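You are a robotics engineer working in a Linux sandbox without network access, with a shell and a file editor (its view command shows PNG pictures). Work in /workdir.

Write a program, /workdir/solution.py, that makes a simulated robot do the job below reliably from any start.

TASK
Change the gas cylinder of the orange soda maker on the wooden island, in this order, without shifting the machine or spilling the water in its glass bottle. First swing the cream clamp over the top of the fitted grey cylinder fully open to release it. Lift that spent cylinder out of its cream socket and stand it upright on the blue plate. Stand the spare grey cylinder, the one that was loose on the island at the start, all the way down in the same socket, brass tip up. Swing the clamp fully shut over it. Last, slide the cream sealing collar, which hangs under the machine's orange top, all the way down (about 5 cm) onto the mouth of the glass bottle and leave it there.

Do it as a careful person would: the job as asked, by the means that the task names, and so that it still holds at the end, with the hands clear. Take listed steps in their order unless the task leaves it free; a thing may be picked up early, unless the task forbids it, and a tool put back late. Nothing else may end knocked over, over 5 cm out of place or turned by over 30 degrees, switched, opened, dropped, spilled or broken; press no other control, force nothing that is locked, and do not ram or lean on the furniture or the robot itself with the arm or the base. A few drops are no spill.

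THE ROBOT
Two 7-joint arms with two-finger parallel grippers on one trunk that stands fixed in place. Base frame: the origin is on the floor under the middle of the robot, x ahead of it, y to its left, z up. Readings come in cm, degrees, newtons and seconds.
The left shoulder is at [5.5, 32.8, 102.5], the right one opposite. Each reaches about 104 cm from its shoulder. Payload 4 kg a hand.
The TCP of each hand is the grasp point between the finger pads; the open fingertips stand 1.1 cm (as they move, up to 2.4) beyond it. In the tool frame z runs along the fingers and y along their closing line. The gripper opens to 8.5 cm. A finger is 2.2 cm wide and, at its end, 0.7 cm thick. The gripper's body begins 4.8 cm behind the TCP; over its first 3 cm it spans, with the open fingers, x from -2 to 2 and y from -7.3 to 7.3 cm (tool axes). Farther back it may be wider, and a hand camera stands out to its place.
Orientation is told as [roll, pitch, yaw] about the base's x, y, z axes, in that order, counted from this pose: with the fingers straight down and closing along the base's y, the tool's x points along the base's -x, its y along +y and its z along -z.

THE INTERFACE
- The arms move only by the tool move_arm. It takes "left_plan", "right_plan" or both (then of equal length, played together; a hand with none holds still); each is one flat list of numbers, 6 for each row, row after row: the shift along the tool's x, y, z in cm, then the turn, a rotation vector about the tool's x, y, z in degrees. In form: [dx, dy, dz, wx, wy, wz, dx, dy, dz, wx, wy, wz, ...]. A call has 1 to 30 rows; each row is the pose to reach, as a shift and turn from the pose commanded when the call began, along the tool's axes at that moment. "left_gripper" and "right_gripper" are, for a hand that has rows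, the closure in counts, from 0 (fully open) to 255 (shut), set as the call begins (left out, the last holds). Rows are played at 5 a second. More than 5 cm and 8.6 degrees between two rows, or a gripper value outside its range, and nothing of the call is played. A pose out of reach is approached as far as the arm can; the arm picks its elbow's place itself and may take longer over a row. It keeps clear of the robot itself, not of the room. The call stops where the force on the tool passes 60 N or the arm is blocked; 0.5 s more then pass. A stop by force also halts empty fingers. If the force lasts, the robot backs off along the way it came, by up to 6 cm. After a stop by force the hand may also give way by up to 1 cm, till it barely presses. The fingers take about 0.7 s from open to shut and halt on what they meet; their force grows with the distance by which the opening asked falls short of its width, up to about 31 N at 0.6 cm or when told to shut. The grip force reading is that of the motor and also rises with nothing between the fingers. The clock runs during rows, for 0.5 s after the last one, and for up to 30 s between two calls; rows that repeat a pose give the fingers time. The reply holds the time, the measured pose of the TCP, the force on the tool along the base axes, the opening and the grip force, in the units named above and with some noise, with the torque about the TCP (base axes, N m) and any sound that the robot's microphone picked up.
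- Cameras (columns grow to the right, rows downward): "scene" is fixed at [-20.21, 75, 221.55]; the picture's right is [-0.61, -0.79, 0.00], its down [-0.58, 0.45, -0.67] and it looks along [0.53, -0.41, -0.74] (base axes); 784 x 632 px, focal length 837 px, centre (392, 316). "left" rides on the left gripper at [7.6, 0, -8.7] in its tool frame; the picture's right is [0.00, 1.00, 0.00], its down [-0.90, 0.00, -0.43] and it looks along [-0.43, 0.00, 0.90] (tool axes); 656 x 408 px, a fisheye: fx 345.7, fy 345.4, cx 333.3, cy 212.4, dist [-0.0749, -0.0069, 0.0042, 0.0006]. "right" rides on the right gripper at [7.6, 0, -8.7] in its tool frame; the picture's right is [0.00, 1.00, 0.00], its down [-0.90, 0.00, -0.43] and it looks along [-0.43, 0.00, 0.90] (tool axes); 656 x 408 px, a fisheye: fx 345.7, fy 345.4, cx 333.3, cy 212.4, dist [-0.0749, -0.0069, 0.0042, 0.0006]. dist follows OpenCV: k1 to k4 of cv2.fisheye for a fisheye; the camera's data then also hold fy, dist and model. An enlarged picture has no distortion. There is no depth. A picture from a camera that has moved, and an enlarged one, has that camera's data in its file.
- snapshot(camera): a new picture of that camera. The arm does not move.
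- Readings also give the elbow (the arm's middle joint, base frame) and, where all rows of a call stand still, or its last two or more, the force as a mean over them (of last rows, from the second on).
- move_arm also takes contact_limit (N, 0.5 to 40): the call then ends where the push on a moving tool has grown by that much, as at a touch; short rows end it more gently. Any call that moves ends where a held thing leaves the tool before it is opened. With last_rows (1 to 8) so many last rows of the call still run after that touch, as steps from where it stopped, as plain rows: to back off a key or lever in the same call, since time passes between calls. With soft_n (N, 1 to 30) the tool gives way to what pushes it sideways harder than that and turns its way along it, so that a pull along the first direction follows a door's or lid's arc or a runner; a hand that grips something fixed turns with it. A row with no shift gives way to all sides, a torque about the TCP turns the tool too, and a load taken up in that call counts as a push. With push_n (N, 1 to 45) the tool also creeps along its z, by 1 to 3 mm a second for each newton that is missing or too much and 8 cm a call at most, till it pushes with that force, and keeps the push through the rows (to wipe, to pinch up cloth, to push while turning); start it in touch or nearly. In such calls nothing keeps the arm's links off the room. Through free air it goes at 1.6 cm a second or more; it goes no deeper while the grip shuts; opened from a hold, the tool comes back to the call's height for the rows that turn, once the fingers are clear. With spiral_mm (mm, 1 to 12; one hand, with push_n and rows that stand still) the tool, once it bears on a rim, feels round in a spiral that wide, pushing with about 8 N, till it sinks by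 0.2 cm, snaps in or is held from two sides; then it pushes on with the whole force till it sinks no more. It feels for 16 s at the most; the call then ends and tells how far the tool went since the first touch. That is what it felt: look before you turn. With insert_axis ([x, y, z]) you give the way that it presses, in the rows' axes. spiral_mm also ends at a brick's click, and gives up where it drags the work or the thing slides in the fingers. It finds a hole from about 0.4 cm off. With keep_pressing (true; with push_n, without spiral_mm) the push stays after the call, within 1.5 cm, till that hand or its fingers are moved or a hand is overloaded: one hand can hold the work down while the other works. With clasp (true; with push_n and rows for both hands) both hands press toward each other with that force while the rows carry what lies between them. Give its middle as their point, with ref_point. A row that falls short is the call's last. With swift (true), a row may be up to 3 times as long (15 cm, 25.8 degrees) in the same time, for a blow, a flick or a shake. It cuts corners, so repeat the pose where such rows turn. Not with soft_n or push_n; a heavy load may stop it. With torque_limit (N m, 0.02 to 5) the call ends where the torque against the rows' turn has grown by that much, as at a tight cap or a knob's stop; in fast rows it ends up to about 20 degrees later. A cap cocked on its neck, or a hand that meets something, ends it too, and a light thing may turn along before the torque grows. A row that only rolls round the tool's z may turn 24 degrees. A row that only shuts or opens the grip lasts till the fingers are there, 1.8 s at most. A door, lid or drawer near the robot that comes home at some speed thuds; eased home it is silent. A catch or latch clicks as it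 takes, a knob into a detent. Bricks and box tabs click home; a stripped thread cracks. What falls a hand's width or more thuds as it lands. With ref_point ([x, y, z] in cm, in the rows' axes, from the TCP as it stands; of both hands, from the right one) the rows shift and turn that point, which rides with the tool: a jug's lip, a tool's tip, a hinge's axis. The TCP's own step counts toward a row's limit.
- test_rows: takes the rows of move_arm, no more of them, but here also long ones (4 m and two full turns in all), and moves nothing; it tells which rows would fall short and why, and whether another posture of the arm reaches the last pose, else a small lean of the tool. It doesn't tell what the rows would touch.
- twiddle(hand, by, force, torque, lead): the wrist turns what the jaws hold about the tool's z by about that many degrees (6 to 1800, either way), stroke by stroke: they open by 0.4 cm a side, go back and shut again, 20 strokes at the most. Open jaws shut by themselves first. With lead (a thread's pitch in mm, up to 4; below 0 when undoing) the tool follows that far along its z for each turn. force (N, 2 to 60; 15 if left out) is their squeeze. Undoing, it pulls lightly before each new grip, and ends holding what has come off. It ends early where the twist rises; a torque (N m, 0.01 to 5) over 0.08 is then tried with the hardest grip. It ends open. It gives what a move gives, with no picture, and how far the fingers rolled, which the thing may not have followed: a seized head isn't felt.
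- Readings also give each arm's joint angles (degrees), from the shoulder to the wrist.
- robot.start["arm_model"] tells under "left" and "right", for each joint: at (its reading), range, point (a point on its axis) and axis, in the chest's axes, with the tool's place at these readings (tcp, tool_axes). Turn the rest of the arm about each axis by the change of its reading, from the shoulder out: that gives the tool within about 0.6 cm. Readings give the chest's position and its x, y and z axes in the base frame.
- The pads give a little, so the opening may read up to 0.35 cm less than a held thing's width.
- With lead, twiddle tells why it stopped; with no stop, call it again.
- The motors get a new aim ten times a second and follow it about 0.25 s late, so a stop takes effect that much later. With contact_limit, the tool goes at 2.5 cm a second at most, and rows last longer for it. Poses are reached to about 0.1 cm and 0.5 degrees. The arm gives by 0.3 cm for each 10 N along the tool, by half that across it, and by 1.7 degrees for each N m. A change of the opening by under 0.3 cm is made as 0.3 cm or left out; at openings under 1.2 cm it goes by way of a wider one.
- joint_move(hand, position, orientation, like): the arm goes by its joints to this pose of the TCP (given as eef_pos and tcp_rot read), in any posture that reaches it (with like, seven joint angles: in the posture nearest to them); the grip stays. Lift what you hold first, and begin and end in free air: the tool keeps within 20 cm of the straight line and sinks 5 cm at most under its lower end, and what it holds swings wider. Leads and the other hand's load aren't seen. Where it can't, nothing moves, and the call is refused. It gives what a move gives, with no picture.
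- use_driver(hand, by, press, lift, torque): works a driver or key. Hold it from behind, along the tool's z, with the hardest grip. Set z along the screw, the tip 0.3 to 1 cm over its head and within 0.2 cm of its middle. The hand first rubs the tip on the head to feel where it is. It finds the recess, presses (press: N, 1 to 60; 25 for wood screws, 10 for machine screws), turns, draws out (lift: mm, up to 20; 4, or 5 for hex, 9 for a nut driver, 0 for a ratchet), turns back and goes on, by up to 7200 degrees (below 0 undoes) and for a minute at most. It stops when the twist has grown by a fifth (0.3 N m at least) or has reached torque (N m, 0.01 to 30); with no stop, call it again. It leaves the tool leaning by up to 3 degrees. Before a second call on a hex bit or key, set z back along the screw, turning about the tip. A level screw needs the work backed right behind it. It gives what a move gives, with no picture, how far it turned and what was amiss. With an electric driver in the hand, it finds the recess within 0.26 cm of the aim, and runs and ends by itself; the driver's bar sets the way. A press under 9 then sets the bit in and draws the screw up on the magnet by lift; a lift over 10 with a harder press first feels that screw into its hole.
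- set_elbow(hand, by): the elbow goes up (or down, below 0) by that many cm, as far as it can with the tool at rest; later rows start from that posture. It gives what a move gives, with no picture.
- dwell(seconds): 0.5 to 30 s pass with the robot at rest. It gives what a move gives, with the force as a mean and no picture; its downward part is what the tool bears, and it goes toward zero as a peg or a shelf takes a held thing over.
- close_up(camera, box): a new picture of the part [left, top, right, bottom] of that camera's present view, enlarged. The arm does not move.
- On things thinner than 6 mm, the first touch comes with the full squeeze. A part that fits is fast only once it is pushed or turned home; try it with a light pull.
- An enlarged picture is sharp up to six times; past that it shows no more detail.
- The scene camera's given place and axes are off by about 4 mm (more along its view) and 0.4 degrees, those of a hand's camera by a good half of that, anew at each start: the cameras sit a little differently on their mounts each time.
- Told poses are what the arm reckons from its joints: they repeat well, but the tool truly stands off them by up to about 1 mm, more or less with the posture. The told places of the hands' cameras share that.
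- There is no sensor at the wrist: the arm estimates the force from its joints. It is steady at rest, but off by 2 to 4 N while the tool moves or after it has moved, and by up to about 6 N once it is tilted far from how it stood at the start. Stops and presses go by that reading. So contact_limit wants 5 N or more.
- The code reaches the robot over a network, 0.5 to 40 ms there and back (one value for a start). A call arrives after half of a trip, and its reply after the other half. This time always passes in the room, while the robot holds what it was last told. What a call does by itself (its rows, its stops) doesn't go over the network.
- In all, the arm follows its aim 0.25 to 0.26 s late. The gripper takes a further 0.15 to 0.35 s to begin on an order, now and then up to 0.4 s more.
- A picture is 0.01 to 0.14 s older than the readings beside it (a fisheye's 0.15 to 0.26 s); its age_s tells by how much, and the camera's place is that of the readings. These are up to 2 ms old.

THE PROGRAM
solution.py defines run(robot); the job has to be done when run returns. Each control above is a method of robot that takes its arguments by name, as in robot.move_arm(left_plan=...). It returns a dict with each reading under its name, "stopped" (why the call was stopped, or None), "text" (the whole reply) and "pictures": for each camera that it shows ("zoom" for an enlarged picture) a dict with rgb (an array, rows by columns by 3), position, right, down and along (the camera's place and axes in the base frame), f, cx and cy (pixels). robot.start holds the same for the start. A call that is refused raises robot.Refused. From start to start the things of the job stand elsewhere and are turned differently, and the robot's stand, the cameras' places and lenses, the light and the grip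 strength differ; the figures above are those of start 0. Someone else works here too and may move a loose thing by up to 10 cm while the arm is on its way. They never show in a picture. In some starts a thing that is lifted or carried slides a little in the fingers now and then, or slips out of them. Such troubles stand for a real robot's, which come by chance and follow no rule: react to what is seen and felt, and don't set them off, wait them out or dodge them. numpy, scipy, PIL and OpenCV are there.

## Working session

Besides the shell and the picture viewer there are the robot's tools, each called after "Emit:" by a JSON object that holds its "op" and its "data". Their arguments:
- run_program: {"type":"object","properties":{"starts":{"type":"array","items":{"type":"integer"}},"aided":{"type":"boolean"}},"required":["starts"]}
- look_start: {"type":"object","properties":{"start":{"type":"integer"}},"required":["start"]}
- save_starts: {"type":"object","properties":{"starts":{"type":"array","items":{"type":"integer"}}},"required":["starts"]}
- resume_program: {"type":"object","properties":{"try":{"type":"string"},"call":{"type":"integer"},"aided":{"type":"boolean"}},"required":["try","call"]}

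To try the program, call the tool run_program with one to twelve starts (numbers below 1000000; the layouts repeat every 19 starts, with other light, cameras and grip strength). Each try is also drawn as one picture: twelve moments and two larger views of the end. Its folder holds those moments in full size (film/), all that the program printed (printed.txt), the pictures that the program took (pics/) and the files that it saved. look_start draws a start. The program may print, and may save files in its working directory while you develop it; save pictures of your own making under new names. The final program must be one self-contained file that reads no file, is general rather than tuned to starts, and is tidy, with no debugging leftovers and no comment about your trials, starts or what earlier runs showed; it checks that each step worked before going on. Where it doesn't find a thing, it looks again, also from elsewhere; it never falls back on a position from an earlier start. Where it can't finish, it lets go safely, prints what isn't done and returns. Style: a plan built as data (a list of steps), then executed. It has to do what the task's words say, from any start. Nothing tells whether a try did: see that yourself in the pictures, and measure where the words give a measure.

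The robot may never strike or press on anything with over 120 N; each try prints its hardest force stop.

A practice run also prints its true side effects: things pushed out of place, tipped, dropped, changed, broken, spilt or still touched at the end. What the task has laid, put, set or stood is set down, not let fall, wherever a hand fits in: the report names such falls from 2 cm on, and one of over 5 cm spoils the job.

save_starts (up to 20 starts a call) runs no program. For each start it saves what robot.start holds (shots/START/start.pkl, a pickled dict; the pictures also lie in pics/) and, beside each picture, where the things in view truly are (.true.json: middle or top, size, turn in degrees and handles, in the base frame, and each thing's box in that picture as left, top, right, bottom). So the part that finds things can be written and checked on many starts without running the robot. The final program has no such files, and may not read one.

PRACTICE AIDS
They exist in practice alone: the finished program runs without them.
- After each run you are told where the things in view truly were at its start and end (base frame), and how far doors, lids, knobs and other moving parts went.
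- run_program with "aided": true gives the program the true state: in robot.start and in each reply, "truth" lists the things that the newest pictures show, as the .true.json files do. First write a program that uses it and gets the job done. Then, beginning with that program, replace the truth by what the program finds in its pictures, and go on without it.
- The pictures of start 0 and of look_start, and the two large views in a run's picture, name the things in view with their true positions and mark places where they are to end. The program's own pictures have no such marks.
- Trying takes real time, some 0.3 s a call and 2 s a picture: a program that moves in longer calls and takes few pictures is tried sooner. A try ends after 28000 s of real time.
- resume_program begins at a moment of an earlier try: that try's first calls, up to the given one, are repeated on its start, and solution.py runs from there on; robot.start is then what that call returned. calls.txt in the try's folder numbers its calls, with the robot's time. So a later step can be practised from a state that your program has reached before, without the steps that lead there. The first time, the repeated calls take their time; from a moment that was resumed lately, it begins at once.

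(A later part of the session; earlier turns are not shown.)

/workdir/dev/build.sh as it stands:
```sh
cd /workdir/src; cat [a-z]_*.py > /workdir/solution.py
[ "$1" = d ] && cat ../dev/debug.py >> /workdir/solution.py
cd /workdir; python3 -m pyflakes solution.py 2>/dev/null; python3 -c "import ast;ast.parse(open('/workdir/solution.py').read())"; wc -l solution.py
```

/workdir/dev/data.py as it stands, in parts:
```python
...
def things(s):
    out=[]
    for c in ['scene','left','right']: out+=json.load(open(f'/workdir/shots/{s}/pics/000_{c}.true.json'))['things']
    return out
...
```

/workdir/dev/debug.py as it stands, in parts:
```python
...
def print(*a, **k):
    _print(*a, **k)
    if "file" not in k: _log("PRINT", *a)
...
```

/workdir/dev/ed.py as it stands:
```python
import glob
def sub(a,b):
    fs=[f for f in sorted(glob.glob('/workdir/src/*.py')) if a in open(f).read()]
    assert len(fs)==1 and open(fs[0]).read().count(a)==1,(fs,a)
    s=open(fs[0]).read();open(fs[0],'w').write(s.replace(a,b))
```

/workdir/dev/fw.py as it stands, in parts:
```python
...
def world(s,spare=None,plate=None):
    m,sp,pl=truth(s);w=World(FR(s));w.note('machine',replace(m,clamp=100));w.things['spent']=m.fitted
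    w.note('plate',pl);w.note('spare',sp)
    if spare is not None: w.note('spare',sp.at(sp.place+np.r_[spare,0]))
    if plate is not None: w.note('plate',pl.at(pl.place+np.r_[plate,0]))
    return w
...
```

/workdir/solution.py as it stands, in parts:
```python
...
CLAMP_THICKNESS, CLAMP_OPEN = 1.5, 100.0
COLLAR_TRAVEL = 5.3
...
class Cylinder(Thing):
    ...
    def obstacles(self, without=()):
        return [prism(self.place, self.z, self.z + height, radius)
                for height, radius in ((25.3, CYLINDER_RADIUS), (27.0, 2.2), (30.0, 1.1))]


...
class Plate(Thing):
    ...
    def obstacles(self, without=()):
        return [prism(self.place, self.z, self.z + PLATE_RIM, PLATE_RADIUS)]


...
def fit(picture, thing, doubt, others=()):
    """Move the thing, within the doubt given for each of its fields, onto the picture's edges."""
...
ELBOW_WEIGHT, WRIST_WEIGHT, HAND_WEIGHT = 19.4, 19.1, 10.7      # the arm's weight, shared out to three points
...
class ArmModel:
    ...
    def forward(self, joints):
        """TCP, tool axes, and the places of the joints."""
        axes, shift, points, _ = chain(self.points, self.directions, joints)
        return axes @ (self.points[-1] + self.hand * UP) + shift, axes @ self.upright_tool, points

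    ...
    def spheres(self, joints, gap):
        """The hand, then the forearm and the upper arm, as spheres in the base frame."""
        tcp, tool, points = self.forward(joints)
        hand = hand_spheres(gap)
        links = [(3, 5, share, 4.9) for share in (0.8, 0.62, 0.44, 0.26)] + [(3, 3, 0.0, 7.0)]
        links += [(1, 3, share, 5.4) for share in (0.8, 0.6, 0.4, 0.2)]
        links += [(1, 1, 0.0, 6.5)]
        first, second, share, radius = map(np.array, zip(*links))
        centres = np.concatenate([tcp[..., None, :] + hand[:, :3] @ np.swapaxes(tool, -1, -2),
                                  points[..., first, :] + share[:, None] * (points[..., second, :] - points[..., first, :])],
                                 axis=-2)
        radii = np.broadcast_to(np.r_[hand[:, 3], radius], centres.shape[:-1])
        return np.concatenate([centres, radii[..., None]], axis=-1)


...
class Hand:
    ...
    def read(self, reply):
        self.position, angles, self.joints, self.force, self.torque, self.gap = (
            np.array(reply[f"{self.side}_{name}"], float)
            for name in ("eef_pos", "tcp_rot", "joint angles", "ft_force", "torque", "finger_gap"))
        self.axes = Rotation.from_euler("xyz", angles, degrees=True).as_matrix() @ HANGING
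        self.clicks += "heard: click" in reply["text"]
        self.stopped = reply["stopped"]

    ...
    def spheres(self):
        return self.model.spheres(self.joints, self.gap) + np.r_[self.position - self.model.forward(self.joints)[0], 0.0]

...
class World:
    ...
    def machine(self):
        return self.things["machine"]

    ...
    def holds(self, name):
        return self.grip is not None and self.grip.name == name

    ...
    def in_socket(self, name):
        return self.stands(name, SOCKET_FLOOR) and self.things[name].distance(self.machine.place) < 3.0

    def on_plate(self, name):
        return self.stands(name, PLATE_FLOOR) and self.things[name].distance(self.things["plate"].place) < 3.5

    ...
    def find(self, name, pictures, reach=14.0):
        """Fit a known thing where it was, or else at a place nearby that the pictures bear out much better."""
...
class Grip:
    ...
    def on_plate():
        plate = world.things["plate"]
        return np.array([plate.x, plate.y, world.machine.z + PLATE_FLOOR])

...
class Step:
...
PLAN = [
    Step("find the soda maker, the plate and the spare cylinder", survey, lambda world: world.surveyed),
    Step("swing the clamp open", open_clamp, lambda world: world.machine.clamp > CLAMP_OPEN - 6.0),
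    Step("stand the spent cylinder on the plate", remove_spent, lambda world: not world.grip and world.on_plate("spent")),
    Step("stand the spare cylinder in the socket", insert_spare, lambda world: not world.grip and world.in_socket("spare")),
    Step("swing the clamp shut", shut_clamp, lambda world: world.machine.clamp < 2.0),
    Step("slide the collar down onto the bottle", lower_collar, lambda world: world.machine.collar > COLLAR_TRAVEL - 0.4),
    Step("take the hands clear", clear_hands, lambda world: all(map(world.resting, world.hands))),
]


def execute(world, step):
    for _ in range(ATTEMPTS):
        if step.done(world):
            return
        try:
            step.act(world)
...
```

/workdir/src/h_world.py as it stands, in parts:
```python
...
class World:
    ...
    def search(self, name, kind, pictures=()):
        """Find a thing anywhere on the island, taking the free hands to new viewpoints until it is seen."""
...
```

Emit:
{"op": "run_program", "data": {"starts": [166,160,171,175,178,184], "aided": true}}

```text
start 166: the program ran to its end; ended at 594 s after 584 calls; force stops 0; side effects: none; picture: runs/025_start166/film.png
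truly, at the start (base frame, cm): soda maker cylinder clamp middle [63.1, 36.4, 123.7], turned to -0.0 degrees (shut 0.0, open 100.0); soda gas cylinder middle [63.1, 36.7, 107.8], turned 0.0 degrees; side plate middle [22.1, 53.2, 92.1], turned -65.0 degrees; soda gas cylinder middle [68.5, 23.3, 106.0], turned 127.0 degrees; soda maker cylinder bay top [63.1, 36.7, 92.8], turned -180.0 degrees; soda maker sealing head middle [63.1, 49.9, 117.4], slid to 0.06 (shut 0.0, open 5.3); soda maker middle [63.1, 43.7, 107.7], turned -180.0 degrees; soda maker gas button middle [63.1, 47.9, 124.8], slid to -0.0 (shut 0.0, open 0.3); soda carafe middle [63.1, 48.9, 101.9], turned -135.0 degrees
truly, at the end (base frame, cm): soda maker cylinder clamp middle [63.1, 36.4, 123.7], turned to -0.0 degrees (shut 0.0, open 100.0); soda gas cylinder middle [22.7, 52.8, 106.5], turned 64.0 degrees; side plate middle [22.1, 53.2, 92.1], turned -65.0 degrees; soda gas cylinder middle [63.1, 36.7, 107.8], turned 145.0 degrees; soda maker cylinder bay top [63.1, 36.7, 92.8], turned 180.0 degrees; soda maker sealing head middle [63.1, 49.9, 112.1], slid to 5.3 (shut 0.0, open 5.3); soda maker gas button middle [63.1, 47.9, 124.8], slid to -0.0 (shut 0.0, open 0.3); soda maker middle [63.1, 43.7, 107.7], turned 180.0 degrees
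truly, parts that move: soda maker cylinder clamp turns from 0 (shut) to 100 (open) degrees: -0 at the start, -0 to 100 on the way, -0 at the end; soda maker sealing head slides from 0 (shut) to 53 (open) mm: 0.6 at the start, 0.4 to 53 on the way, 53 at the end; soda maker gas button slides from 0 (shut) to 3 (open) mm: -0 at the start, -0 to -0 on the way, -0 at the end
Done: find the soda maker, the plate and the spare cylinder.
Done: swing the clamp open.
HOOK blind ('spent', False)
Trying again to stand the spent cylinder on the plate: the spent cylinder had to be sought from elsewhere.
HOOK blind ('plate', True)
Done: stand the spent cylinder on the plate.
HOOK blind ('spare', False)
Trying again to stand the spare cylinder in the socket: the spare cylinder had to be sought from elsewhere.
HOOK blind ('machine', True)
Done: stand the spare cylinder in the socket.
Done: swing the clamp shut.
Done: slide the collar down onto the bottle.
Done: take the hands clear.
calls 584 t 594.2

start 160: the program ran to its end; ended at 440 s after 368 calls; force stops 0; side effects: none; picture: runs/025_start160/film.png
truly, at the start (base frame, cm): soda maker cylinder clamp middle [64.2, -20.8, 123.7], turned to -0.0 degrees (shut 0.0, open 100.0); soda gas cylinder middle [64.4, -20.6, 107.8], turned -45.0 degrees; side plate middle [61.2, 10.8, 92.1], turned -5.0 degrees; soda gas cylinder middle [51.5, -45.3, 106.0], turned -52.0 degrees; soda maker cylinder bay top [64.4, -20.6, 92.8], turned 135.0 degrees; soda maker sealing head middle [73.7, -11.3, 117.4], slid to 0.06 (shut 0.0, open 5.3); soda maker middle [69.3, -15.7, 107.7], turned 135.0 degrees; soda maker gas button middle [72.3, -12.7, 124.8], slid to -0.0 (shut 0.0, open 0.3); soda carafe middle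 [73.0, -12.0, 101.9], turned 180.0 degrees
truly, at the end (base frame, cm): soda maker cylinder clamp middle [67.0, -18.0, 128.7], turned to 100.0 degrees (shut 0.0, open 100.0); soda gas cylinder middle [61.4, 10.0, 106.5], turned -14.0 degrees; side plate middle [61.2, 10.8, 92.1], turned -6.0 degrees; soda gas cylinder middle [54.0, -27.9, 106.0], turned -53.0 degrees; soda maker cylinder bay top [64.4, -20.6, 92.8], turned 135.0 degrees; soda maker sealing head middle [73.7, -11.3, 117.4], slid to 0.05 (shut 0.0, open 5.3); soda maker gas button middle [72.3, -12.7, 124.8], slid to -0.0 (shut 0.0, open 0.3)
truly, parts that move: soda maker cylinder clamp turns from 0 (shut) to 100 (open) degrees: -0 at the start, -0 to 100 on the way, 100 at the end; soda maker sealing head slides from 0 (shut) to 53 (open) mm: 0.6 at the start, 0.5 to 0.6 on the way, 0.5 at the end; soda maker gas button slides from 0 (shut) to 3 (open) mm: -0 at the start, -0 to -0 on the way, -0 at the end
Done: find the soda maker, the plate and the spare cylinder.
Done: swing the clamp open.
HOOK blind ('spent', False)
Trying again to stand the spent cylinder on the plate: the spent cylinder had to be sought from elsewhere.
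HOOK blind ('plate', True)
Done: stand the spent cylinder on the plate.
HOOK blind ('spare', False)
Trying again to stand the spare cylinder in the socket: the spare cylinder had to be sought from elsewhere.
HOOK blind ('machine', True)
Stopping: HOOK.
Not done: stand the spare cylinder in the socket; swing the clamp shut; slide the collar down onto the bottle; take the hands clear.
calls 368 t 439.7

start 171: the program ran to its end; ended at 541 s after 461 calls; force stops 0; side effects: none; picture: runs/025_start171/film.png
truly, at the start (base frame, cm): soda maker cylinder clamp middle [83.2, 28.3, 123.7], turned to -0.0 degrees (shut 0.0, open 100.0); soda gas cylinder middle [83.2, 28.6, 107.8], turned 0.0 degrees; side plate middle [40.4, 32.0, 92.1], turned 9.0 degrees; soda gas cylinder middle [75.7, 2.4, 106.0], turned -161.0 degrees; soda maker sealing head middle [83.2, 41.8, 117.4], slid to 0.06 (shut 0.0, open 5.3)
truly, at the end (base frame, cm): soda maker cylinder clamp middle [83.2, 28.3, 123.7], turned to -0.0 degrees (shut 0.0, open 100.0); soda gas cylinder middle [40.5, 32.1, 106.5], turned 34.0 degrees; side plate middle [40.4, 32.0, 92.1], turned 9.0 degrees; soda gas cylinder middle [83.1, 28.6, 107.8], turned -143.0 degrees; soda maker cylinder bay top [83.2, 28.6, 92.8], turned 180.0 degrees; soda maker sealing head middle [83.2, 41.8, 112.1], slid to 5.3 (shut 0.0, open 5.3); soda maker gas button middle [83.2, 39.8, 124.8], slid to -0.0 (shut 0.0, open 0.3)
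truly, parts that move: soda maker cylinder clamp turns from 0 (shut) to 100 (open) degrees: -0 at the start, -0 to 100 on the way, -0 at the end; soda maker sealing head slides from 0 (shut) to 53 (open) mm: 0.6 at the start, 0.4 to 53 on the way, 53 at the end; soda maker gas button slides from 0 (shut) to 3 (open) mm: -0 at the start, -0 to -0 on the way, -0 at the end
Done: find the soda maker, the plate and the spare cylinder.
Done: swing the clamp open.
HOOK blind ('spent', False)
Trying again to stand the spent cylinder on the plate: the spent cylinder had to be sought from elsewhere.
HOOK blind ('plate', True)
Done: stand the spent cylinder on the plate.
HOOK blind ('spare', False)
Trying again to stand the spare cylinder in the socket: the spare cylinder had to be sought from elsewhere.
HOOK blind ('machine', True)
Done: stand the spare cylinder in the socket.
Done: swing the clamp shut.
Done: slide the collar down onto the bottle.
Done: take the hands clear.
calls 461 t 541.4

start 175: the program ran to its end; ended at 466 s after 382 calls; force stops 0; side effects: none; picture: runs/025_start175/film.png
truly, at the start (base frame, cm): soda maker cylinder clamp middle [54.1, -23.8, 123.7], turned to -0.0 degrees (shut 0.0, open 100.0); soda gas cylinder middle [54.3, -23.6, 107.8], turned -45.0 degrees; side plate middle [58.6, 17.4, 92.1], turned -159.0 degrees; soda gas cylinder middle [46.3, -40.7, 106.0], turned -67.0 degrees; soda maker cylinder bay top [54.3, -23.6, 92.8], turned 135.0 degrees; soda maker sealing head middle [63.6, -14.3, 117.4], slid to 0.06 (shut 0.0, open 5.3); soda maker middle [59.2, -18.7, 107.7], turned 135.0 degrees; soda maker gas button middle [62.2, -15.7, 124.8], slid to -0.0 (shut 0.0, open 0.3); soda carafe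 middle [62.9, -15.0, 101.9], turned 180.0 degrees
truly, at the end (base frame, cm): soda maker cylinder clamp middle [56.9, -21.0, 128.7], turned to 100.0 degrees (shut 0.0, open 100.0); soda gas cylinder middle [58.3, 16.7, 106.5], turned -21.0 degrees; side plate middle [58.6, 17.4, 92.1], turned -159.0 degrees; soda gas cylinder middle [46.8, -33.5, 106.0], turned -62.0 degrees; soda maker cylinder bay top [54.3, -23.6, 92.8], turned 135.0 degrees; soda maker sealing head middle [63.6, -14.3, 117.4], slid to 0.05 (shut 0.0, open 5.3); soda maker gas button middle [62.2, -15.7, 124.8], slid to -0.0 (shut 0.0, open 0.3); soda maker middle [59.2, -18.7, 107.7], turned 135.0 degrees
truly, parts that move: soda maker cylinder clamp turns from 0 (shut) to 100 (open) degrees: -0 at the start, -0 to 100 on the way, 100 at the end; soda maker sealing head slides from 0 (shut) to 53 (open) mm: 0.6 at the start, 0.5 to 0.6 on the way, 0.5 at the end; soda maker gas button slides from 0 (shut) to 3 (open) mm: -0 at the start, -0 to -0 on the way, -0 at the end
Done: find the soda maker, the plate and the spare cylinder.
Done: swing the clamp open.
HOOK blind ('spent', False)
Trying again to stand the spent cylinder on the plate: the spent cylinder had to be sought from elsewhere.
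HOOK blind ('plate', True)
Done: stand the spent cylinder on the plate.
HOOK blind ('spare', False)
Trying again to stand the spare cylinder in the socket: the spare cylinder had to be sought from elsewhere.
HOOK blind ('machine', True)
Stopping: HOOK.
Not done: stand the spare cylinder in the socket; swing the clamp shut; slide the collar down onto the bottle; take the hands clear.
calls 382 t 466.0

start 178: the program ran to its end; ended at 605 s after 520 calls; force stops 0; side effects: none; picture: runs/025_start178/film.png
truly, at the start (base frame, cm): soda maker cylinder clamp middle [60.8, 29.9, 123.7], turned to -0.0 degrees (shut 0.0, open 100.0); soda gas cylinder middle [60.8, 30.2, 107.8], turned 0.0 degrees; side plate middle [35.4, 64.8, 92.1], turned 166.0 degrees; soda gas cylinder middle [58.3, 6.1, 106.0], turned -178.0 degrees; soda maker cylinder bay top [60.8, 30.2, 92.8], turned -180.0 degrees; soda maker sealing head middle [60.8, 43.4, 117.4], slid to 0.06 (shut 0.0, open 5.3); soda maker middle [60.8, 37.2, 107.7], turned -180.0 degrees; soda maker gas button middle [60.8, 41.4, 124.8], slid to -0.0 (shut 0.0, open 0.3); soda carafe middle [60.8, 42.4, 101.9], turned -135.0 degrees
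truly, at the end (base frame, cm): soda maker cylinder clamp middle [60.8, 29.9, 123.7], turned to -0.0 degrees (shut 0.0, open 100.0); soda gas cylinder middle [35.6, 64.4, 106.5], turned 41.0 degrees; side plate middle [35.4, 64.8, 92.1], turned 166.0 degrees; soda gas cylinder middle [60.9, 30.3, 107.8], turned -177.0 degrees; soda maker cylinder bay top [60.8, 30.2, 92.8], turned -180.0 degrees; soda maker sealing head middle [60.8, 43.4, 112.1], slid to 5.3 (shut 0.0, open 5.3); soda maker gas button middle [60.8, 41.4, 124.8], slid to -0.0 (shut 0.0, open 0.3); soda maker middle [60.8, 37.2, 107.7], turned -180.0 degrees; soda carafe middle [60.8, 42.4, 101.9], turned -135.0 degrees
truly, parts that move: soda maker cylinder clamp turns from 0 (shut) to 100 (open) degrees: -0 at the start, -0 to 100 on the way, -0 at the end; soda maker sealing head slides from 0 (shut) to 53 (open) mm: 0.6 at the start, 0.4 to 53 on the way, 53 at the end; soda maker gas button slides from 0 (shut) to 3 (open) mm: -0 at the start, -0 to -0 on the way, -0 at the end
Done: find the soda maker, the plate and the spare cylinder.
Done: swing the clamp open.
HOOK blind ('spent', False)
Trying again to stand the spent cylinder on the plate: the spent cylinder had to be sought from elsewhere.
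HOOK blind ('plate', True)
Done: stand the spent cylinder on the plate.
HOOK blind ('spare', False)
Trying again to stand the spare cylinder in the socket: the spare cylinder had to be sought from elsewhere.
HOOK blind ('machine', True)
Done: stand the spare cylinder in the socket.
Done: swing the clamp shut.
Done: slide the collar down onto the bottle.
Done: take the hands clear.
calls 520 t 605.1

start 184: the program ran to its end; ended at 576 s after 506 calls; force stops 0; side effects: none; picture: runs/025_start184/film.png
truly, at the start (base frame, cm): soda maker cylinder clamp middle [86.1, 25.8, 123.7], turned to -0.0 degrees (shut 0.0, open 100.0); soda gas cylinder middle [86.1, 26.1, 107.8], turned 0.0 degrees; side plate middle [67.5, 59.6, 92.1], turned 136.0 degrees; soda gas cylinder middle [79.0, 6.3, 106.0], turned -95.0 degrees; soda maker sealing head middle [86.1, 39.3, 117.4], slid to 0.06 (shut 0.0, open 5.3)
truly, at the end (base frame, cm): soda maker cylinder clamp middle [86.1, 25.8, 123.7], turned to -0.0 degrees (shut 0.0, open 100.0); soda gas cylinder middle [67.7, 59.5, 106.5], turned 7.0 degrees; side plate middle [67.5, 59.6, 92.1], turned 136.0 degrees; soda gas cylinder middle [86.2, 26.1, 107.8], turned -82.0 degrees; soda maker cylinder bay top [86.1, 26.1, 92.8], turned 180.0 degrees; soda maker sealing head middle [86.1, 39.3, 112.1], slid to 5.3 (shut 0.0, open 5.3)
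truly, parts that move: soda maker cylinder clamp turns from 0 (shut) to 100 (open) degrees: -0 at the start, -0 to 100 on the way, -0 at the end; soda maker sealing head slides from 0 (shut) to 53 (open) mm: 0.6 at the start, 0.4 to 53 on the way, 53 at the end; soda maker gas button slides from 0 (shut) to 3 (open) mm: -0 at the start, -0 to -0 on the way, -0 at the end
Done: find the soda maker, the plate and the spare cylinder.
Done: swing the clamp open.
HOOK blind ('spare', False)
Trying again to stand the spent cylinder on the plate: the spare cylinder had to be sought from elsewhere.
Trying again to stand the spent cylinder on the plate: the spent cylinder stands elsewhere now.
Trying again to stand the spent cylinder on the plate: the spent cylinder stands elsewhere now.
HOOK blind ('spent', False)
Trying again to stand the spent cylinder on the plate: the spent cylinder had to be sought from elsewhere.
HOOK blind ('plate', True)
Done: stand the spent cylinder on the plate.
HOOK blind ('machine', True)
Done: stand the spare cylinder in the socket.
Trying again to swing the clamp shut: the spare cylinder stands elsewhere now.
Trying again to swing the clamp shut: the spare cylinder stands elsewhere now.
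Done: swing the clamp shut.
Done: slide the collar down onto the bottle.
Done: take the hands clear.
calls 506 t 576.1
```

```bash
cd /workdir; d=025_start184; grep -n "PRINT\|HOOK" runs/$d/log.txt | cut -c1-200; for n in $(grep -n "stands elsewhere" runs/$d/log.txt | cut -d: -f1); do echo ----; sed -n "$((n-9)),$((n))p" runs/$d/log.txt | cut -c1-230; done
```

```text
24:[ 17   28.3] HOOK seek would give (79.17 6.06 91.00 0.00 0.00) 77/2 d69
35:[ 24   33.6] HOOK seek would give (79.17 6.06 91.00 0.00 0.00) 77/2 d69
48:[ 33   41.8] HOOK seek would give (79.17 6.06 91.00 0.00 0.00) 77/2 d69
63:[ 44   56.4] HOOK seek would give (79.14 6.08 91.00 0.00 0.00) 95/2 d56
70:[ 49   59.2] HOOK seek would give (79.14 6.08 91.00 0.00 0.00) 95/2 d56
83:[ 58   69.3] PRINT Done: find the soda maker, the plate and the spare cylinder.
140:[ 89  112.2] PRINT Done: swing the clamp open.
170:[102  135.0] PRINT HOOK blind ('spare', False)
223:[132  158.0] PRINT Trying again to stand the spent cylinder on the plate: the spare cylinder had to be sought from elsewhere.
262:[150  182.0] PRINT Trying again to stand the spent cylinder on the plate: the spent cylinder stands elsewhere now.
283:[158  197.3] PRINT Trying again to stand the spent cylinder on the plate: the spent cylinder stands elsewhere now.
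328:[179  220.2] PRINT HOOK blind ('spent', False)
368:[204  242.4] PRINT Trying again to stand the spent cylinder on the plate: the spent cylinder had to be sought from elsewhere.
524:[283  333.1] PRINT HOOK blind ('plate', True)
554:[302  349.8] PRINT Done: stand the spent cylinder on the plate.
661:[356  405.2] PRINT HOOK blind ('machine', True)
698:[382  436.9] PRINT Done: stand the spare cylinder in the socket.
719:[391  447.1] PRINT Trying again to swing the clamp shut: the spare cylinder stands elsewhere now.
739:[399  453.5] PRINT Trying again to swing the clamp shut: the spare cylinder stands elsewhere now.
807:[442  504.0] PRINT Done: swing the clamp shut.
886:[492  560.3] PRINT Done: slide the collar down onto the bottle.
914:[506  576.1] PRINT Done: take the hands clear.
----
[146  178.8]     find spare (78.95 6.34 91.09 0.00 0.00) 52/0 d31 0.0s
[147  181.0] joint_move l   [73.03, 23.13, 107.47] [-4.2, 77.6, 172.7] F [4.4, 5.6, -3.3] gap 8.51 q [ 30  29  24 118  -5 -41  -8] 
[148  182.0] dwell l   [73.03, 23.18, 107.5] [-4.1, 77.6, 172.8] F [4.4, 5.8, -3.3] gap 8.51 q [ 30  29  24 118  -5 -41  -8] 
[149  182.0]   snap left clamp 100.0 cyl[86.1, 26.1, 107.8]/0 plate[67.5, 59.6, 92.1] cyl[79.0, 6.3, 106.0]/0 bay[86.1, 26.1, 92.8] collar 0.06
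[150  182.0]   snap scene 
[150  182.0]     find machine (86.23 25.95 90.96 90.12 101.14 0.00) 323/88 d23 0.2s
[150  182.0]     find spent (83.79 26.06 92.99 0.00 0.00) 131/51 d22 0.1s
[150  182.0]     find plate (67.59 59.88 91.00) 77/0 d92 0.0s
[150  182.0]     find spare (78.87 6.26 90.98 0.00 0.00) 97/1 d24 0.0s
[150  182.0] PRINT Trying again to stand the spent cylinder on the plate: the spent cylinder stands elsewhere now.
----
[154  194.2] joint_move l   [69.32, 9.29, 109.94] [177.9, 90.0, -19.8] F [2.8, 5.3, -3.8] gap 8.51 q [ 43  34  28 122  -2 -62 -15] 
[155  196.3] move_arm l 8 {'left_gripper': 0} [69.34, 9.34, 109.99] [176.2, 90.0, -21.6] F [2.9, 5.2, -3.9] gap 8.51 q [ 43  34  28 122  -1 -62 -15] 
[156  197.3] dwell l   [69.34, 9.34, 109.99] [176.6, 90.0, -21.2] F [2.9, 5.2, -3.8] gap 8.51 q [ 43  34  28 122  -1 -62 -15] 
[157  197.3]   snap left clamp 100.0 cyl[86.1, 26.1, 107.8]/0 plate[67.5, 59.6, 92.1] cyl[79.0, 6.3, 106.0]/0 bay[86.1, 26.1, 92.8] collar 0.06
[158  197.3]   snap scene 
[158  197.3]     find machine (86.22 26.12 91.12 90.23 101.14 0.00) 219/44 d116 0.1s
[158  197.3]     find spent (85.92 25.85 92.72 0.00 0.00) 108/15 d28 0.0s
[158  197.3]     find plate (67.59 59.88 91.00) 77/0 d92 0.0s
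[158  197.3]     find spare (79.06 6.17 91.03 0.00 0.00) 206/13 d22 0.1s
[158  197.3] PRINT Trying again to stand the spent cylinder on the plate: the spent cylinder stands elsewhere now.
----
[387  444.6] joint_move l   [83.17, 11.1, 110.2] [-26.2, 87.1, -179.7] F [1.2, 4.2, -2.1] gap 0.0 q [  53   57   38   68 -102  -45   59] 
[388  446.1] joint_move l   [84.88, 0.94, 109.25] [-1.6, 83.5, -172.4] F [2.2, 6.3, -3.8] gap 0.0 q [ 50  54  27  67 -86 -36  53] 
[389  447.1] dwell l   [84.84, 0.9, 109.29] [-1.6, 83.5, -172.5] F [2.1, 5.7, -4.7] gap 0.0 q [ 50  54  27  67 -86 -36  53] 
[390  447.1]   snap left clamp 100.0 cyl[67.7, 59.5, 106.5]/0 plate[67.5, 59.6, 92.1] cyl[86.2, 26.1, 107.8]/0 bay[86.1, 26.1, 92.8] collar 0.04
[391  447.1]   snap scene 
[391  447.1]     find machine (86.26 26.13 91.00 89.47 101.14 0.00) 125/3 d30 0.1s
[391  447.1]     find spent (67.73 59.83 91.65 0.00 0.00) 75/4 d91 0.0s
[391  447.1]     find plate (67.59 59.90 91.00) 68/0 d92 0.0s
[391  447.1]     find spare (85.71 23.39 92.93 0.00 0.00) 76/18 d30 0.0s
[391  447.1] PRINT Trying again to swing the clamp shut: the spare cylinder stands elsewhere now.
----
[395  450.8]     find spare (85.63 23.21 92.87 0.00 0.00) 69/21 d27 0.0s
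[396  452.5] joint_move l   [85.12, 9.54, 116.06] [26.5, 81.9, -145.5] F [3.2, 4.4, -3.5] gap 0.0 q [ 39  42  17  76 -73 -32  48] 
[397  453.5] dwell l   [85.07, 9.58, 116.06] [26.4, 82.0, -145.6] F [3.6, 4.0, -3.4] gap 0.0 q [ 39  42  17  76 -73 -32  48] 
[398  453.5]   snap left clamp 100.0 cyl[67.7, 59.5, 106.5]/0 plate[67.5, 59.6, 92.1] cyl[86.2, 26.1, 107.8]/0 bay[86.1, 26.1, 92.8] collar 0.04
[399  453.5]   snap scene 
[399  453.5]     find machine (86.23 26.12 91.11 90.21 101.14 0.00) 226/43 d116 0.1s
[399  453.5]     find spent (67.73 59.83 91.64 0.00 0.00) 74/5 d91 0.0s
[399  453.5]     find plate (67.59 59.90 91.00) 68/0 d92 0.0s
[399  453.5]     find spare (86.22 25.85 92.84 0.00 0.00) 96/12 d23 0.0s
[399  453.5] PRINT Trying again to swing the clamp shut: the spare cylinder stands elsewhere now.
```

```bash
cd /workdir; grep -H "HOOK seek" runs/025_*/log.txt | cut -c1-150; grep -H gauge runs/025_start166/log.txt | cut -c1-150
```

```text
runs/025_start160/log.txt:[ 13   29.0] HOOK seek would give (51.40 -45.26 91.00 0.00 0.00) 111/3 d47
runs/025_start160/log.txt:[ 20   34.3] HOOK seek would give (51.40 -45.26 91.00 0.00 0.00) 111/3 d47
runs/025_start160/log.txt:[ 29   42.4] HOOK seek would give (51.39 -45.26 91.00 0.00 0.00) 111/3 d47
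runs/025_start160/log.txt:[ 40   56.5] HOOK seek would give (51.40 -45.16 91.00 0.00 0.00) 108/2 d49
runs/025_start160/log.txt:[ 45   59.5] HOOK seek would give (51.38 -45.06 91.00 0.00 0.00) 53/1 d81
runs/025_start166/log.txt:[ 21   27.4] HOOK seek would give (68.18 22.90 91.00 0.00 0.00) 94/3 d57
runs/025_start166/log.txt:[ 28   32.6] HOOK seek would give (68.18 22.90 91.00 0.00 0.00) 94/3 d57
runs/025_start166/log.txt:[ 37   40.7] HOOK seek would give (68.19 22.89 91.00 0.00 0.00) 93/4 d56
runs/025_start166/log.txt:[ 48   55.0] HOOK seek would give (68.14 22.97 91.00 0.00 0.00) 108/1 d49
runs/025_start166/log.txt:[ 53   57.9] HOOK seek would give (68.14 22.97 91.00 0.00 0.00) 108/1 d49
runs/025_start171/log.txt:[ 17   28.8] HOOK seek would give (75.72 2.33 91.00 0.00 0.00) 75/3 d69
runs/025_start171/log.txt:[ 24   34.1] HOOK seek would give (75.73 2.32 91.00 0.00 0.00) 76/2 d69
runs/025_start171/log.txt:[ 33   42.3] HOOK seek would give (75.73 2.32 91.00 0.00 0.00) 76/2 d69
runs/025_start171/log.txt:[ 44   56.8] HOOK seek would give (75.67 2.42 91.00 0.00 0.00) 96/1 d56
runs/025_start171/log.txt:[ 49   59.9] HOOK seek would give (75.67 2.42 91.00 0.00 0.00) 96/1 d56
runs/025_start175/log.txt:[ 13   29.1] HOOK seek would give (46.40 -41.02 91.00 0.00 0.00) 112/6 d46
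runs/025_start175/log.txt:[ 20   34.4] HOOK seek would give (46.40 -41.02 91.00 0.00 0.00) 112/6 d46
runs/025_start175/log.txt:[ 29   42.4] HOOK seek would give (46.40 -41.03 91.00 0.00 0.00) 112/6 d46
runs/025_start175/log.txt:[ 40   56.6] HOOK seek would give (46.22 -41.29 91.00 0.00 0.00) 100/6 d49
runs/025_start175/log.txt:[ 45   59.5] HOOK seek would give (46.16 -40.35 91.00 0.00 0.00) 54/1 d77
runs/025_start178/log.txt:[ 21   28.2] HOOK seek would give (58.08 6.09 91.00 0.00 0.00) 73/3 d60
runs/025_start178/log.txt:[ 28   33.4] HOOK seek would give (58.08 6.09 91.00 0.00 0.00) 73/3 d60
runs/025_start178/log.txt:[ 37   41.6] HOOK seek would give (58.07 6.10 91.00 0.00 0.00) 73/3 d60
runs/025_start178/log.txt:[ 48   56.2] HOOK seek would give (58.10 6.13 91.00 0.00 0.00) 96/3 d50
runs/025_start178/log.txt:[ 53   59.1] HOOK seek would give (58.10 6.13 91.00 0.00 0.00) 96/3 d50
runs/025_start184/log.txt:[ 17   28.3] HOOK seek would give (79.17 6.06 91.00 0.00 0.00) 77/2 d69
runs/025_start184/log.txt:[ 24   33.6] HOOK seek would give (79.17 6.06 91.00 0.00 0.00) 77/2 d69
runs/025_start184/log.txt:[ 33   41.8] HOOK seek would give (79.17 6.06 91.00 0.00 0.00) 77/2 d69
runs/025_start184/log.txt:[ 44   56.4] HOOK seek would give (79.14 6.08 91.00 0.00 0.00) 95/2 d56
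runs/025_start184/log.txt:[ 49   59.2] HOOK seek would give (79.14 6.08 91.00 0.00 0.00) 95/2 d56
runs/025_start166/log.txt:[106  117.2]     gauge (63.05 36.27 90.88 90.42 89.82 0.00) 0.5s
runs/025_start166/log.txt:[123  138.6]     gauge (63.09 36.29 90.89 90.73 100.97 0.00) 0.4s
runs/025_start166/log.txt:[518  529.1]     gauge (62.93 36.25 90.82 89.89 0.07 0.00) 0.5s
runs/025_start166/log.txt:[565  580.2]     gauge (62.57 36.42 90.76 89.67 0.07 5.17) 0.5s
```

```bash
cd /workdir; cat > dev/t11.py <<'EOF'
import re,glob,sys,collections,numpy as np
cnt=collections.Counter();bad=[]
for f in sorted(sum((glob.glob(f'/workdir/runs/{r}_*/log.txt') for r in sys.argv[1:]),[])):
    cyl=[];plate=bay=None
    for l in open(f):
        if ' snap left' in l or ' snap right' in l:
            c=re.findall(r'cyl\[([-\d.]+), ([-\d.]+), ([-\d.]+)\]',l); cyl=[np.array(x,float) for x in c]
            m=re.search(r'plate\[([-\d.]+), ([-\d.]+)',l); plate=np.array(m.groups(),float) if m else plate
            m=re.search(r'bay\[([-\d.]+), ([-\d.]+)',l); bay=np.array(m.groups(),float) if m else bay
        m=re.search(r'find (\w+) \(([-\d. ]+)\) (\d+)/(\d+) d(\d+)',l)
        if not m: continue
        n=m[1];v=np.array(m[2].split(),float);h,mi,d=int(m[3]),int(m[4]),int(m[5])
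        if n=='machine':
            if bay is None: continue
            e=np.hypot(*(v[:2]-bay));k='machine'
        elif n=='plate':
            if plate is None: continue
            e=np.hypot(*(v[:2]-plate));k='plate'
        else:
            if len(cyl)<2: continue
            t=min(cyl,key=lambda c:np.hypot(*(v[:2]-c[:2])));e=np.hypot(*(v[:2]-t[:2]));k='socket' if t[2]>107.3 else 'onplate' if t[2]>106.3 else 'island'
        cnt[k]+=1
        if e>1.3: cnt[k+' >1.3']+=1;bad.append((k,round(e,1),f.split('/')[3],l[:12],h,mi,d))
print(sorted(cnt.items()))
for b in sorted(bad,key=lambda b:(b[0],-b[1]))[:70]: print(*b)
EOF
python3 dev/t11.py 023 024 025
```

```text
[('island', 1035), ('island >1.3', 3), ('machine', 1797), ('onplate', 904), ('onplate >1.3', 1), ('plate', 1673), ('plate >1.3', 63), ('socket', 772), ('socket >1.3', 9)]
island 3.7 024_start156 [193  242.1] 33 21 25
island 3.6 024_start156 [176  213.4] 40 18 141
island 2.4 024_start169 [175  214.2] 48 9 194
onplate 1.5 024_start157 [281  334.5] 60 22 55
plate 2.8 024_start166 [148  169.5] 46 15 33
plate 2.1 023_start126 [174  206.7] 41 4 82
plate 2.0 023_start118 [ 33   45.4] 44 0 265
plate 2.0 023_start118 [ 37   48.7] 44 0 265
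plate 2.0 023_start118 [ 41   52.0] 44 0 265
plate 2.0 023_start118 [ 46   58.5] 44 0 265
plate 2.0 023_start118 [ 50   62.1] 44 0 265
plate 2.0 023_start118 [ 59   83.4] 44 0 265
plate 2.0 023_start118 [ 63   86.7] 44 0 265
plate 2.0 023_start118 [ 67   90.1] 44 0 265
plate 2.0 023_start118 [ 71   93.5] 44 0 265
plate 2.0 023_start118 [ 89  114.8] 44 0 265
plate 2.0 023_start118 [ 93  117.9] 44 0 265
plate 2.0 023_start118 [ 97  120.4] 44 0 265
plate 2.0 023_start118 [101  122.7] 44 0 265
plate 2.0 023_start118 [137  166.3] 44 0 266
plate 2.0 023_start118 [142  172.5] 44 0 266
plate 2.0 023_start118 [183  230.6] 40 0 265
plate 2.0 023_start118 [255  319.8] 40 0 266
plate 2.0 023_start118 [259  322.9] 40 0 266
plate 2.0 023_start118 [292  367.9] 40 0 266
plate 2.0 023_start118 [296  371.6] 40 0 266
plate 2.0 023_start126 [178  210.4] 40 0 78
plate 2.0 024_start154 [180  241.8] 36 9 93
plate 1.9 023_start118 [114  135.6] 44 0 266
plate 1.9 023_start118 [121  144.7] 44 0 266
plate 1.9 023_start118 [147  178.4] 39 1 266
plate 1.9 023_start118 [150  179.6] 39 1 266
plate 1.9 023_start118 [217  268.1] 40 0 266
plate 1.9 023_start118 [220  269.4] 40 0 266
plate 1.9 023_start118 [251  316.9] 40 0 266
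plate 1.9 023_start118 [264  329.1] 40 0 266
plate 1.9 023_start118 [268  332.6] 40 0 266
plate 1.9 023_start118 [300  374.6] 40 0 266
plate 1.9 023_start118 [304  377.7] 40 0 266
plate 1.9 023_start118 [308  380.8] 40 0 266
plate 1.9 023_start118 [312  383.9] 40 0 266
plate 1.9 023_start118 [317  389.1] 40 0 266
plate 1.9 023_start118 [321  392.4] 40 0 266
plate 1.9 023_start118 [350  428.8] 40 0 266
plate 1.9 024_start154 [185  246.5] 36 10 91
plate 1.8 023_start126 [182  214.6] 47 2 74
plate 1.8 023_start126 [189  222.5] 46 1 74
plate 1.7 024_start154 [189  250.6] 36 11 87
plate 1.7 024_start154 [193  255.1] 41 9 83
plate 1.6 023_start126 [193  227.8] 47 1 67
plate 1.6 024_start154 [200  262.6] 42 9 83
plate 1.5 023_start126 [197  233.3] 44 0 61
plate 1.5 023_start126 [201  237.4] 30 5 56
plate 1.5 023_start126 [204  238.7] 30 5 56
plate 1.5 024_start160 [172  217.5] 42 0 83
plate 1.5 025_start175 [309  385.1] 42 2 77
plate 1.4 024_start154 [111  153.1] 50 2 54
plate 1.4 024_start154 [204  267.8] 45 11 75
plate 1.4 025_start175 [280  345.2] 42 4 77
plate 1.4 025_start175 [313  389.1] 42 1 73
plate 1.4 025_start175 [317  393.7] 38 2 68
plate 1.3 023_start126 [222  266.6] 59 7 63
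plate 1.3 023_start126 [225  269.4] 59 7 63
plate 1.3 025_start175 [116  144.1] 49 1 55
plate 1.3 025_start175 [120  146.9] 51 2 60
plate 1.3 025_start175 [324  400.9] 40 0 68
plate 1.3 025_start175 [373  451.7] 46 0 70
socket 2.9 025_start184 [395  450.8] 69 21 27
socket 2.8 025_start184 [391  447.1] 76 18 30
socket 2.3 025_start184 [150  182.0] 131 51 22
```

```bash
cd /workdir; cat > /tmp/e2.py <<'EOF'
import sys; sys.path.insert(0,'/workdir/dev')
from ed import sub
sub('''    def note(self, name, thing):
        """Record where a standing thing is; a cylinder in the socket goes along with the machine."""
        if name == "machine":
            self.things.update({key: thing.fitted for key in self.things if self.in_socket(key)})
        self.things[name] = thing
        footprint''','''    def update(self, name, thing):
        """Record where a standing thing is; a cylinder in the socket goes along with the machine."""
        if name == "machine":
            self.things.update({key: thing.fitted for key in self.things if self.in_socket(key) and not self.holds(key)})
        self.things[name] = thing

    def note(self, name, thing):
        """Record a thing at a new place, which also shows that the island's top reaches that far."""
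        self.update(name, thing)
        footprint''')
sub('''        for name in [name for name in self.things if not self.holds(name)]:
            found = self.find(name, pictures)
''','''        for name in list(self.things):
            if self.holds(name) or (self.in_socket(name) and name != needed):
                continue
            found = self.find(name, pictures)
''')
sub('''                self.things[name] = replace(found.thing, z=thing.z)
        if changes:''','''                self.update(name, replace(found.thing, z=thing.z))
        if changes:''')
EOF
python3 /tmp/e2.py; sh dev/build.sh; awk 'length>120 {print FILENAME": "FNR": "length": "$0}' src/*.py; python3 - <<'EOF'
import ast,re,collections
src=open('/workdir/solution.py').read();t=ast.parse(src)
words=collections.Counter(re.findall(r'[A-Za-z_]\w*',src))
defs=set()
for n in ast.walk(t):
    if isinstance(n,(ast.FunctionDef,ast.ClassDef)): defs.add(n.name)
    elif isinstance(n,ast.Name) and isinstance(n.ctx,ast.Store): defs.add(n.id)
    elif isinstance(n,ast.Attribute) and isinstance(n.ctx,ast.Store): defs.add(n.attr)
    elif isinstance(n,(ast.Import,ast.ImportFrom)): defs|={a.asname or a.name for a in n.names}
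print('used once:',[d for d in defs if words[d]==1])
for f in ast.walk(t):
    if isinstance(f,ast.FunctionDef):
        st={n.id for n in ast.walk(f) if isinstance(n,ast.Name) and isinstance(n.ctx,ast.Store)}|{a.arg for a in f.args.args}
        ld={n.id for n in ast.walk(f) if isinstance(n,ast.Name) and isinstance(n.ctx,ast.Load)}
        u=st-ld-{'_','self','cls'}
        if u: print(f.name,u)
EOF
```

```text
1637 solution.py
src/c_vision.py: 16: 121:         self.spheres = spheres[np.linalg.norm(spheres[:, :3] - self.eye, axis=1) > spheres[:, 3] + 1.0] + [0, 0, 0, 0.55]
src/d_find.py: 88: 124:     fits = [fit(picture, replace(machine, **{part: value}), {"x": 0.2, "y": 0.2, "z": 0.2, "yaw": 0.3, part: doubt}, others)
src/e_arm.py: 82: 121:         moment = (ELBOW_WEIGHT * (points[..., 3, :] - self.shoulder) + WRIST_WEIGHT * (points[..., 5, :] - self.shoulder)
src/e_arm.py: 99: 125:                                   points[..., first, :] + share[:, None] * (points[..., second, :] - points[..., first, :])],
src/f_hand.py: 30: 121:         return self.model.spheres(self.joints, self.gap) + np.r_[self.position - self.model.forward(self.joints)[0], 0.0]
src/h_world.py: 47: 122:         return [shape for name, thing in self.things.items() if name not in without for shape in thing.obstacles(without)]
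src/h_world.py: 52: 121:             self.things.update({key: thing.fitted for key in self.things if self.in_socket(key) and not self.holds(key)})
src/j_steps.py: 140: 122:     Step("stand the spent cylinder on the plate", remove_spent, lambda world: not world.grip and world.on_plate("spent")),
src/j_steps.py: 141: 124:     Step("stand the spare cylinder in the socket", insert_spare, lambda world: not world.grip and world.in_socket("spare")),
src/j_steps.py: 143: 122:     Step("slide the collar down onto the bottle", lower_collar, lambda world: world.machine.collar > COLLAR_TRAVEL - 0.4),
used once: []
obstacles {'without'}
obstacles {'without'}
```

```bash
cd /workdir; cat > /tmp/e3.py <<'EOF'
import sys; sys.path.insert(0,'/workdir/dev')
from ed import sub
sub('''        self.spheres = spheres[np.linalg.norm(spheres[:, :3] - self.eye, axis=1) > spheres[:, 3] + 1.0] + [0, 0, 0, 0.55]
''','''        clear_of_eye = np.linalg.norm(spheres[:, :3] - self.eye, axis=1) > spheres[:, 3] + 1.0
        self.spheres = spheres[clear_of_eye] + [0.0, 0.0, 0.0, 0.55]
''')
sub('''    fits = [fit(picture, replace(machine, **{part: value}), {"x": 0.2, "y": 0.2, "z": 0.2, "yaw": 0.3, part: doubt}, others)
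            for value in values]
''','''    doubts = {"x": 0.2, "y": 0.2, "z": 0.2, "yaw": 0.3, part: doubt}
    fits = [fit(picture, replace(machine, **{part: value}), doubts, others) for value in values]
''')
sub('''        moment = (ELBOW_WEIGHT * (points[..., 3, :] - self.shoulder) + WRIST_WEIGHT * (points[..., 5, :] - self.shoulder)
                  + (HAND_WEIGHT + load) * (tcp - self.shoulder))
''','''        elbow, wrist, tool = (place - self.shoulder for place in (points[..., 3, :], points[..., 5, :], tcp))
        moment = ELBOW_WEIGHT * elbow + WRIST_WEIGHT * wrist + (HAND_WEIGHT + load) * tool
''')
sub('''        centres = np.concatenate([tcp[..., None, :] + hand[:, :3] @ np.swapaxes(tool, -1, -2),
                                  points[..., first, :] + share[:, None] * (points[..., second, :] - points[..., first, :])],
                                 axis=-2)
''','''        on_hand = tcp[..., None, :] + hand[:, :3] @ np.swapaxes(tool, -1, -2)
        on_links = points[..., first, :] + share[:, None] * (points[..., second, :] - points[..., first, :])
        centres = np.concatenate([on_hand, on_links], axis=-2)
''')
sub('''        return self.model.spheres(self.joints, self.gap) + np.r_[self.position - self.model.forward(self.joints)[0], 0.0]
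''','''        model_error = self.position - self.model.forward(self.joints)[0]
        return self.model.spheres(self.joints, self.gap) + np.r_[model_error, 0.0]
''')
sub('''        return [shape for name, thing in self.things.items() if name not in without for shape in thing.obstacles(without)]
''','''        return [shape for name, thing in self.things.items() if name not in without
                for shape in thing.obstacles(without)]
''')
sub('''            self.things.update({key: thing.fitted for key in self.things if self.in_socket(key) and not self.holds(key)})
''','''            fitted = [key for key in self.things if self.in_socket(key) and not self.holds(key)]
            self.things.update(dict.fromkeys(fitted, thing.fitted))
''')
sub('''    Step("find the soda maker, the plate and the spare cylinder", survey, lambda world: world.surveyed),
    Step("swing the clamp open", open_clamp, lambda world: world.machine.clamp > CLAMP_OPEN - 6.0),
    Step("stand the spent cylinder on the plate", remove_spent, lambda world: not world.grip and world.on_plate("spent")),
    Step("stand the spare cylinder in the socket", insert_spare, lambda world: not world.grip and world.in_socket("spare")),
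    Step("swing the clamp shut", shut_clamp, lambda world: world.machine.clamp < 2.0),
    Step("slide the collar down onto the bottle", lower_collar, lambda world: world.machine.collar > COLLAR_TRAVEL - 0.4),
    Step("take the hands clear", clear_hands, lambda world: all(map(world.resting, world.hands))),
''','''    Step("find the soda maker, the plate and the spare cylinder", survey,
         lambda world: world.surveyed),
    Step("swing the clamp open", open_clamp,
         lambda world: world.machine.clamp > CLAMP_OPEN - 6.0),
    Step("stand the spent cylinder on the plate", remove_spent,
         lambda world: not world.grip and world.on_plate("spent")),
    Step("stand the spare cylinder in the socket", insert_spare,
         lambda world: not world.grip and world.in_socket("spare")),
    Step("swing the clamp shut", shut_clamp,
         lambda world: world.machine.clamp < 2.0),
    Step("slide the collar down onto the bottle", lower_collar,
         lambda world: world.machine.collar > COLLAR_TRAVEL - 0.4),
    Step("take the hands clear", clear_hands,
         lambda world: all(map(world.resting, world.hands))),
''')
EOF
python3 /tmp/e3.py; sh dev/build.sh; awk 'length>120' solution.py | wc -l; grep -n -i "truth\|open(\|debug\|trial\b\|earlier\|HOOK\|FAKE" solution.py; cd dev; (timeout 500 python3 mc.py 0 10 0 > /tmp/mc1.txt 2>&1 &) ; timeout 500 python3 mc.py 10 19 0 > /tmp/mc2.txt 2>&1; sleep 25; cut -c1-130 /tmp/mc1.txt /tmp/mc2.txt
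```

```text
1648 solution.py
0
404:    """The trial steps that bring most of the outline onto edges, the best first."""
0 L0  OK (1.3, 'spare', 'move', 'stand the spare cylind') (0.9, 'machine', 'stand the spare cylind') spe l55:101; spa l55:140
1 L1  OK (1.1, 'machine', 'move', 'slide the collar down ') (1.1, 'machine', 'stand the spent cylind') spe r55:115; spa r55:105
2 L2  OK (1.0, 'spare', 'move', 'stand the spare cylind') (0.7, 'machine', 'stand the spare cylind') spe r30:112; spa r30:99
3 L3  OK (1.2, 'spent', 'move', 'swing the clamp open') (0.9, 'machine', 'stand the spent cylind') spe none; spa l-30:41; spe l30:
4 L4  OK (0.4, 'machine', 'move', 'stand the spent cylind') (0.8, 'machine', 'stand the spent cylind') spe l-30:116; spa r30:93
5 L5  OK (1.3, 'spent', 'move', 'stand the spent cylind') (0.9, 'machine', 'stand the spent cylind') spe none; spa r55:32; spe l55
6 L6  OK (1.2, 'spent', 'move', 'stand the spent cylind') (0.7, 'machine', 'stand the spent cylind') spe r30:104; spa r30:96
7 L7  OK (1.3, 'spent', 'move', 'swing the clamp open') (1.3, 'machine', 'stand the spare cylind') spe l30:112; spa r55:87
10 L10  OK (1.4, 'machine', 'move', 'stand the spent cylind') (1.0, 'machine', 'stand the spent cylind') spe r55:101; spa r55:124
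11 L11  OK (0.8, 'machine', 'move', 'slide the collar down ') (1.1, 'machine', 'stand the spare cylind') spe none; spa l30:42; spe
12 L12  OK (1.3, 'machine', 'move', 'slide the collar down ') (1.0, 'machine', 'stand the spare cylind') spe l30:141; spa r55:83
13 L13  OK (-0.2, 'machine', 'move', 'stand the spent cylind') (0.5, 'machine', 'stand the spare cylind') spe l55:112; spa l55:159
14 L14  OK (1.2, 'machine', 'move', 'stand the spent cylind') (1.3, 'machine', 'stand the spent cylind') spe l30:112; spa l30:78
15 L15  OK (1.2, 'machine', 'move', 'slide the collar down ') (1.0, 'machine', 'stand the spare cylind') spe l55:121; spa l55:120
16 L16  OK (1.0, 'machine', 'move', 'slide the collar down ') (1.3, 'machine', 'stand the spare cylind') spe r55:124; spa r55:89
17 L17  OK (1.3, 'machine', 'move', 'slide the collar down ') (1.1, 'machine', 'stand the spent cylind') spe l30:110; spa l55:143
18 L18  OK (1.2, 'machine', 'move', 'slide the collar down ') (0.9, 'machine', 'stand the spent cylind') spe l55:103; spa l55:123
```

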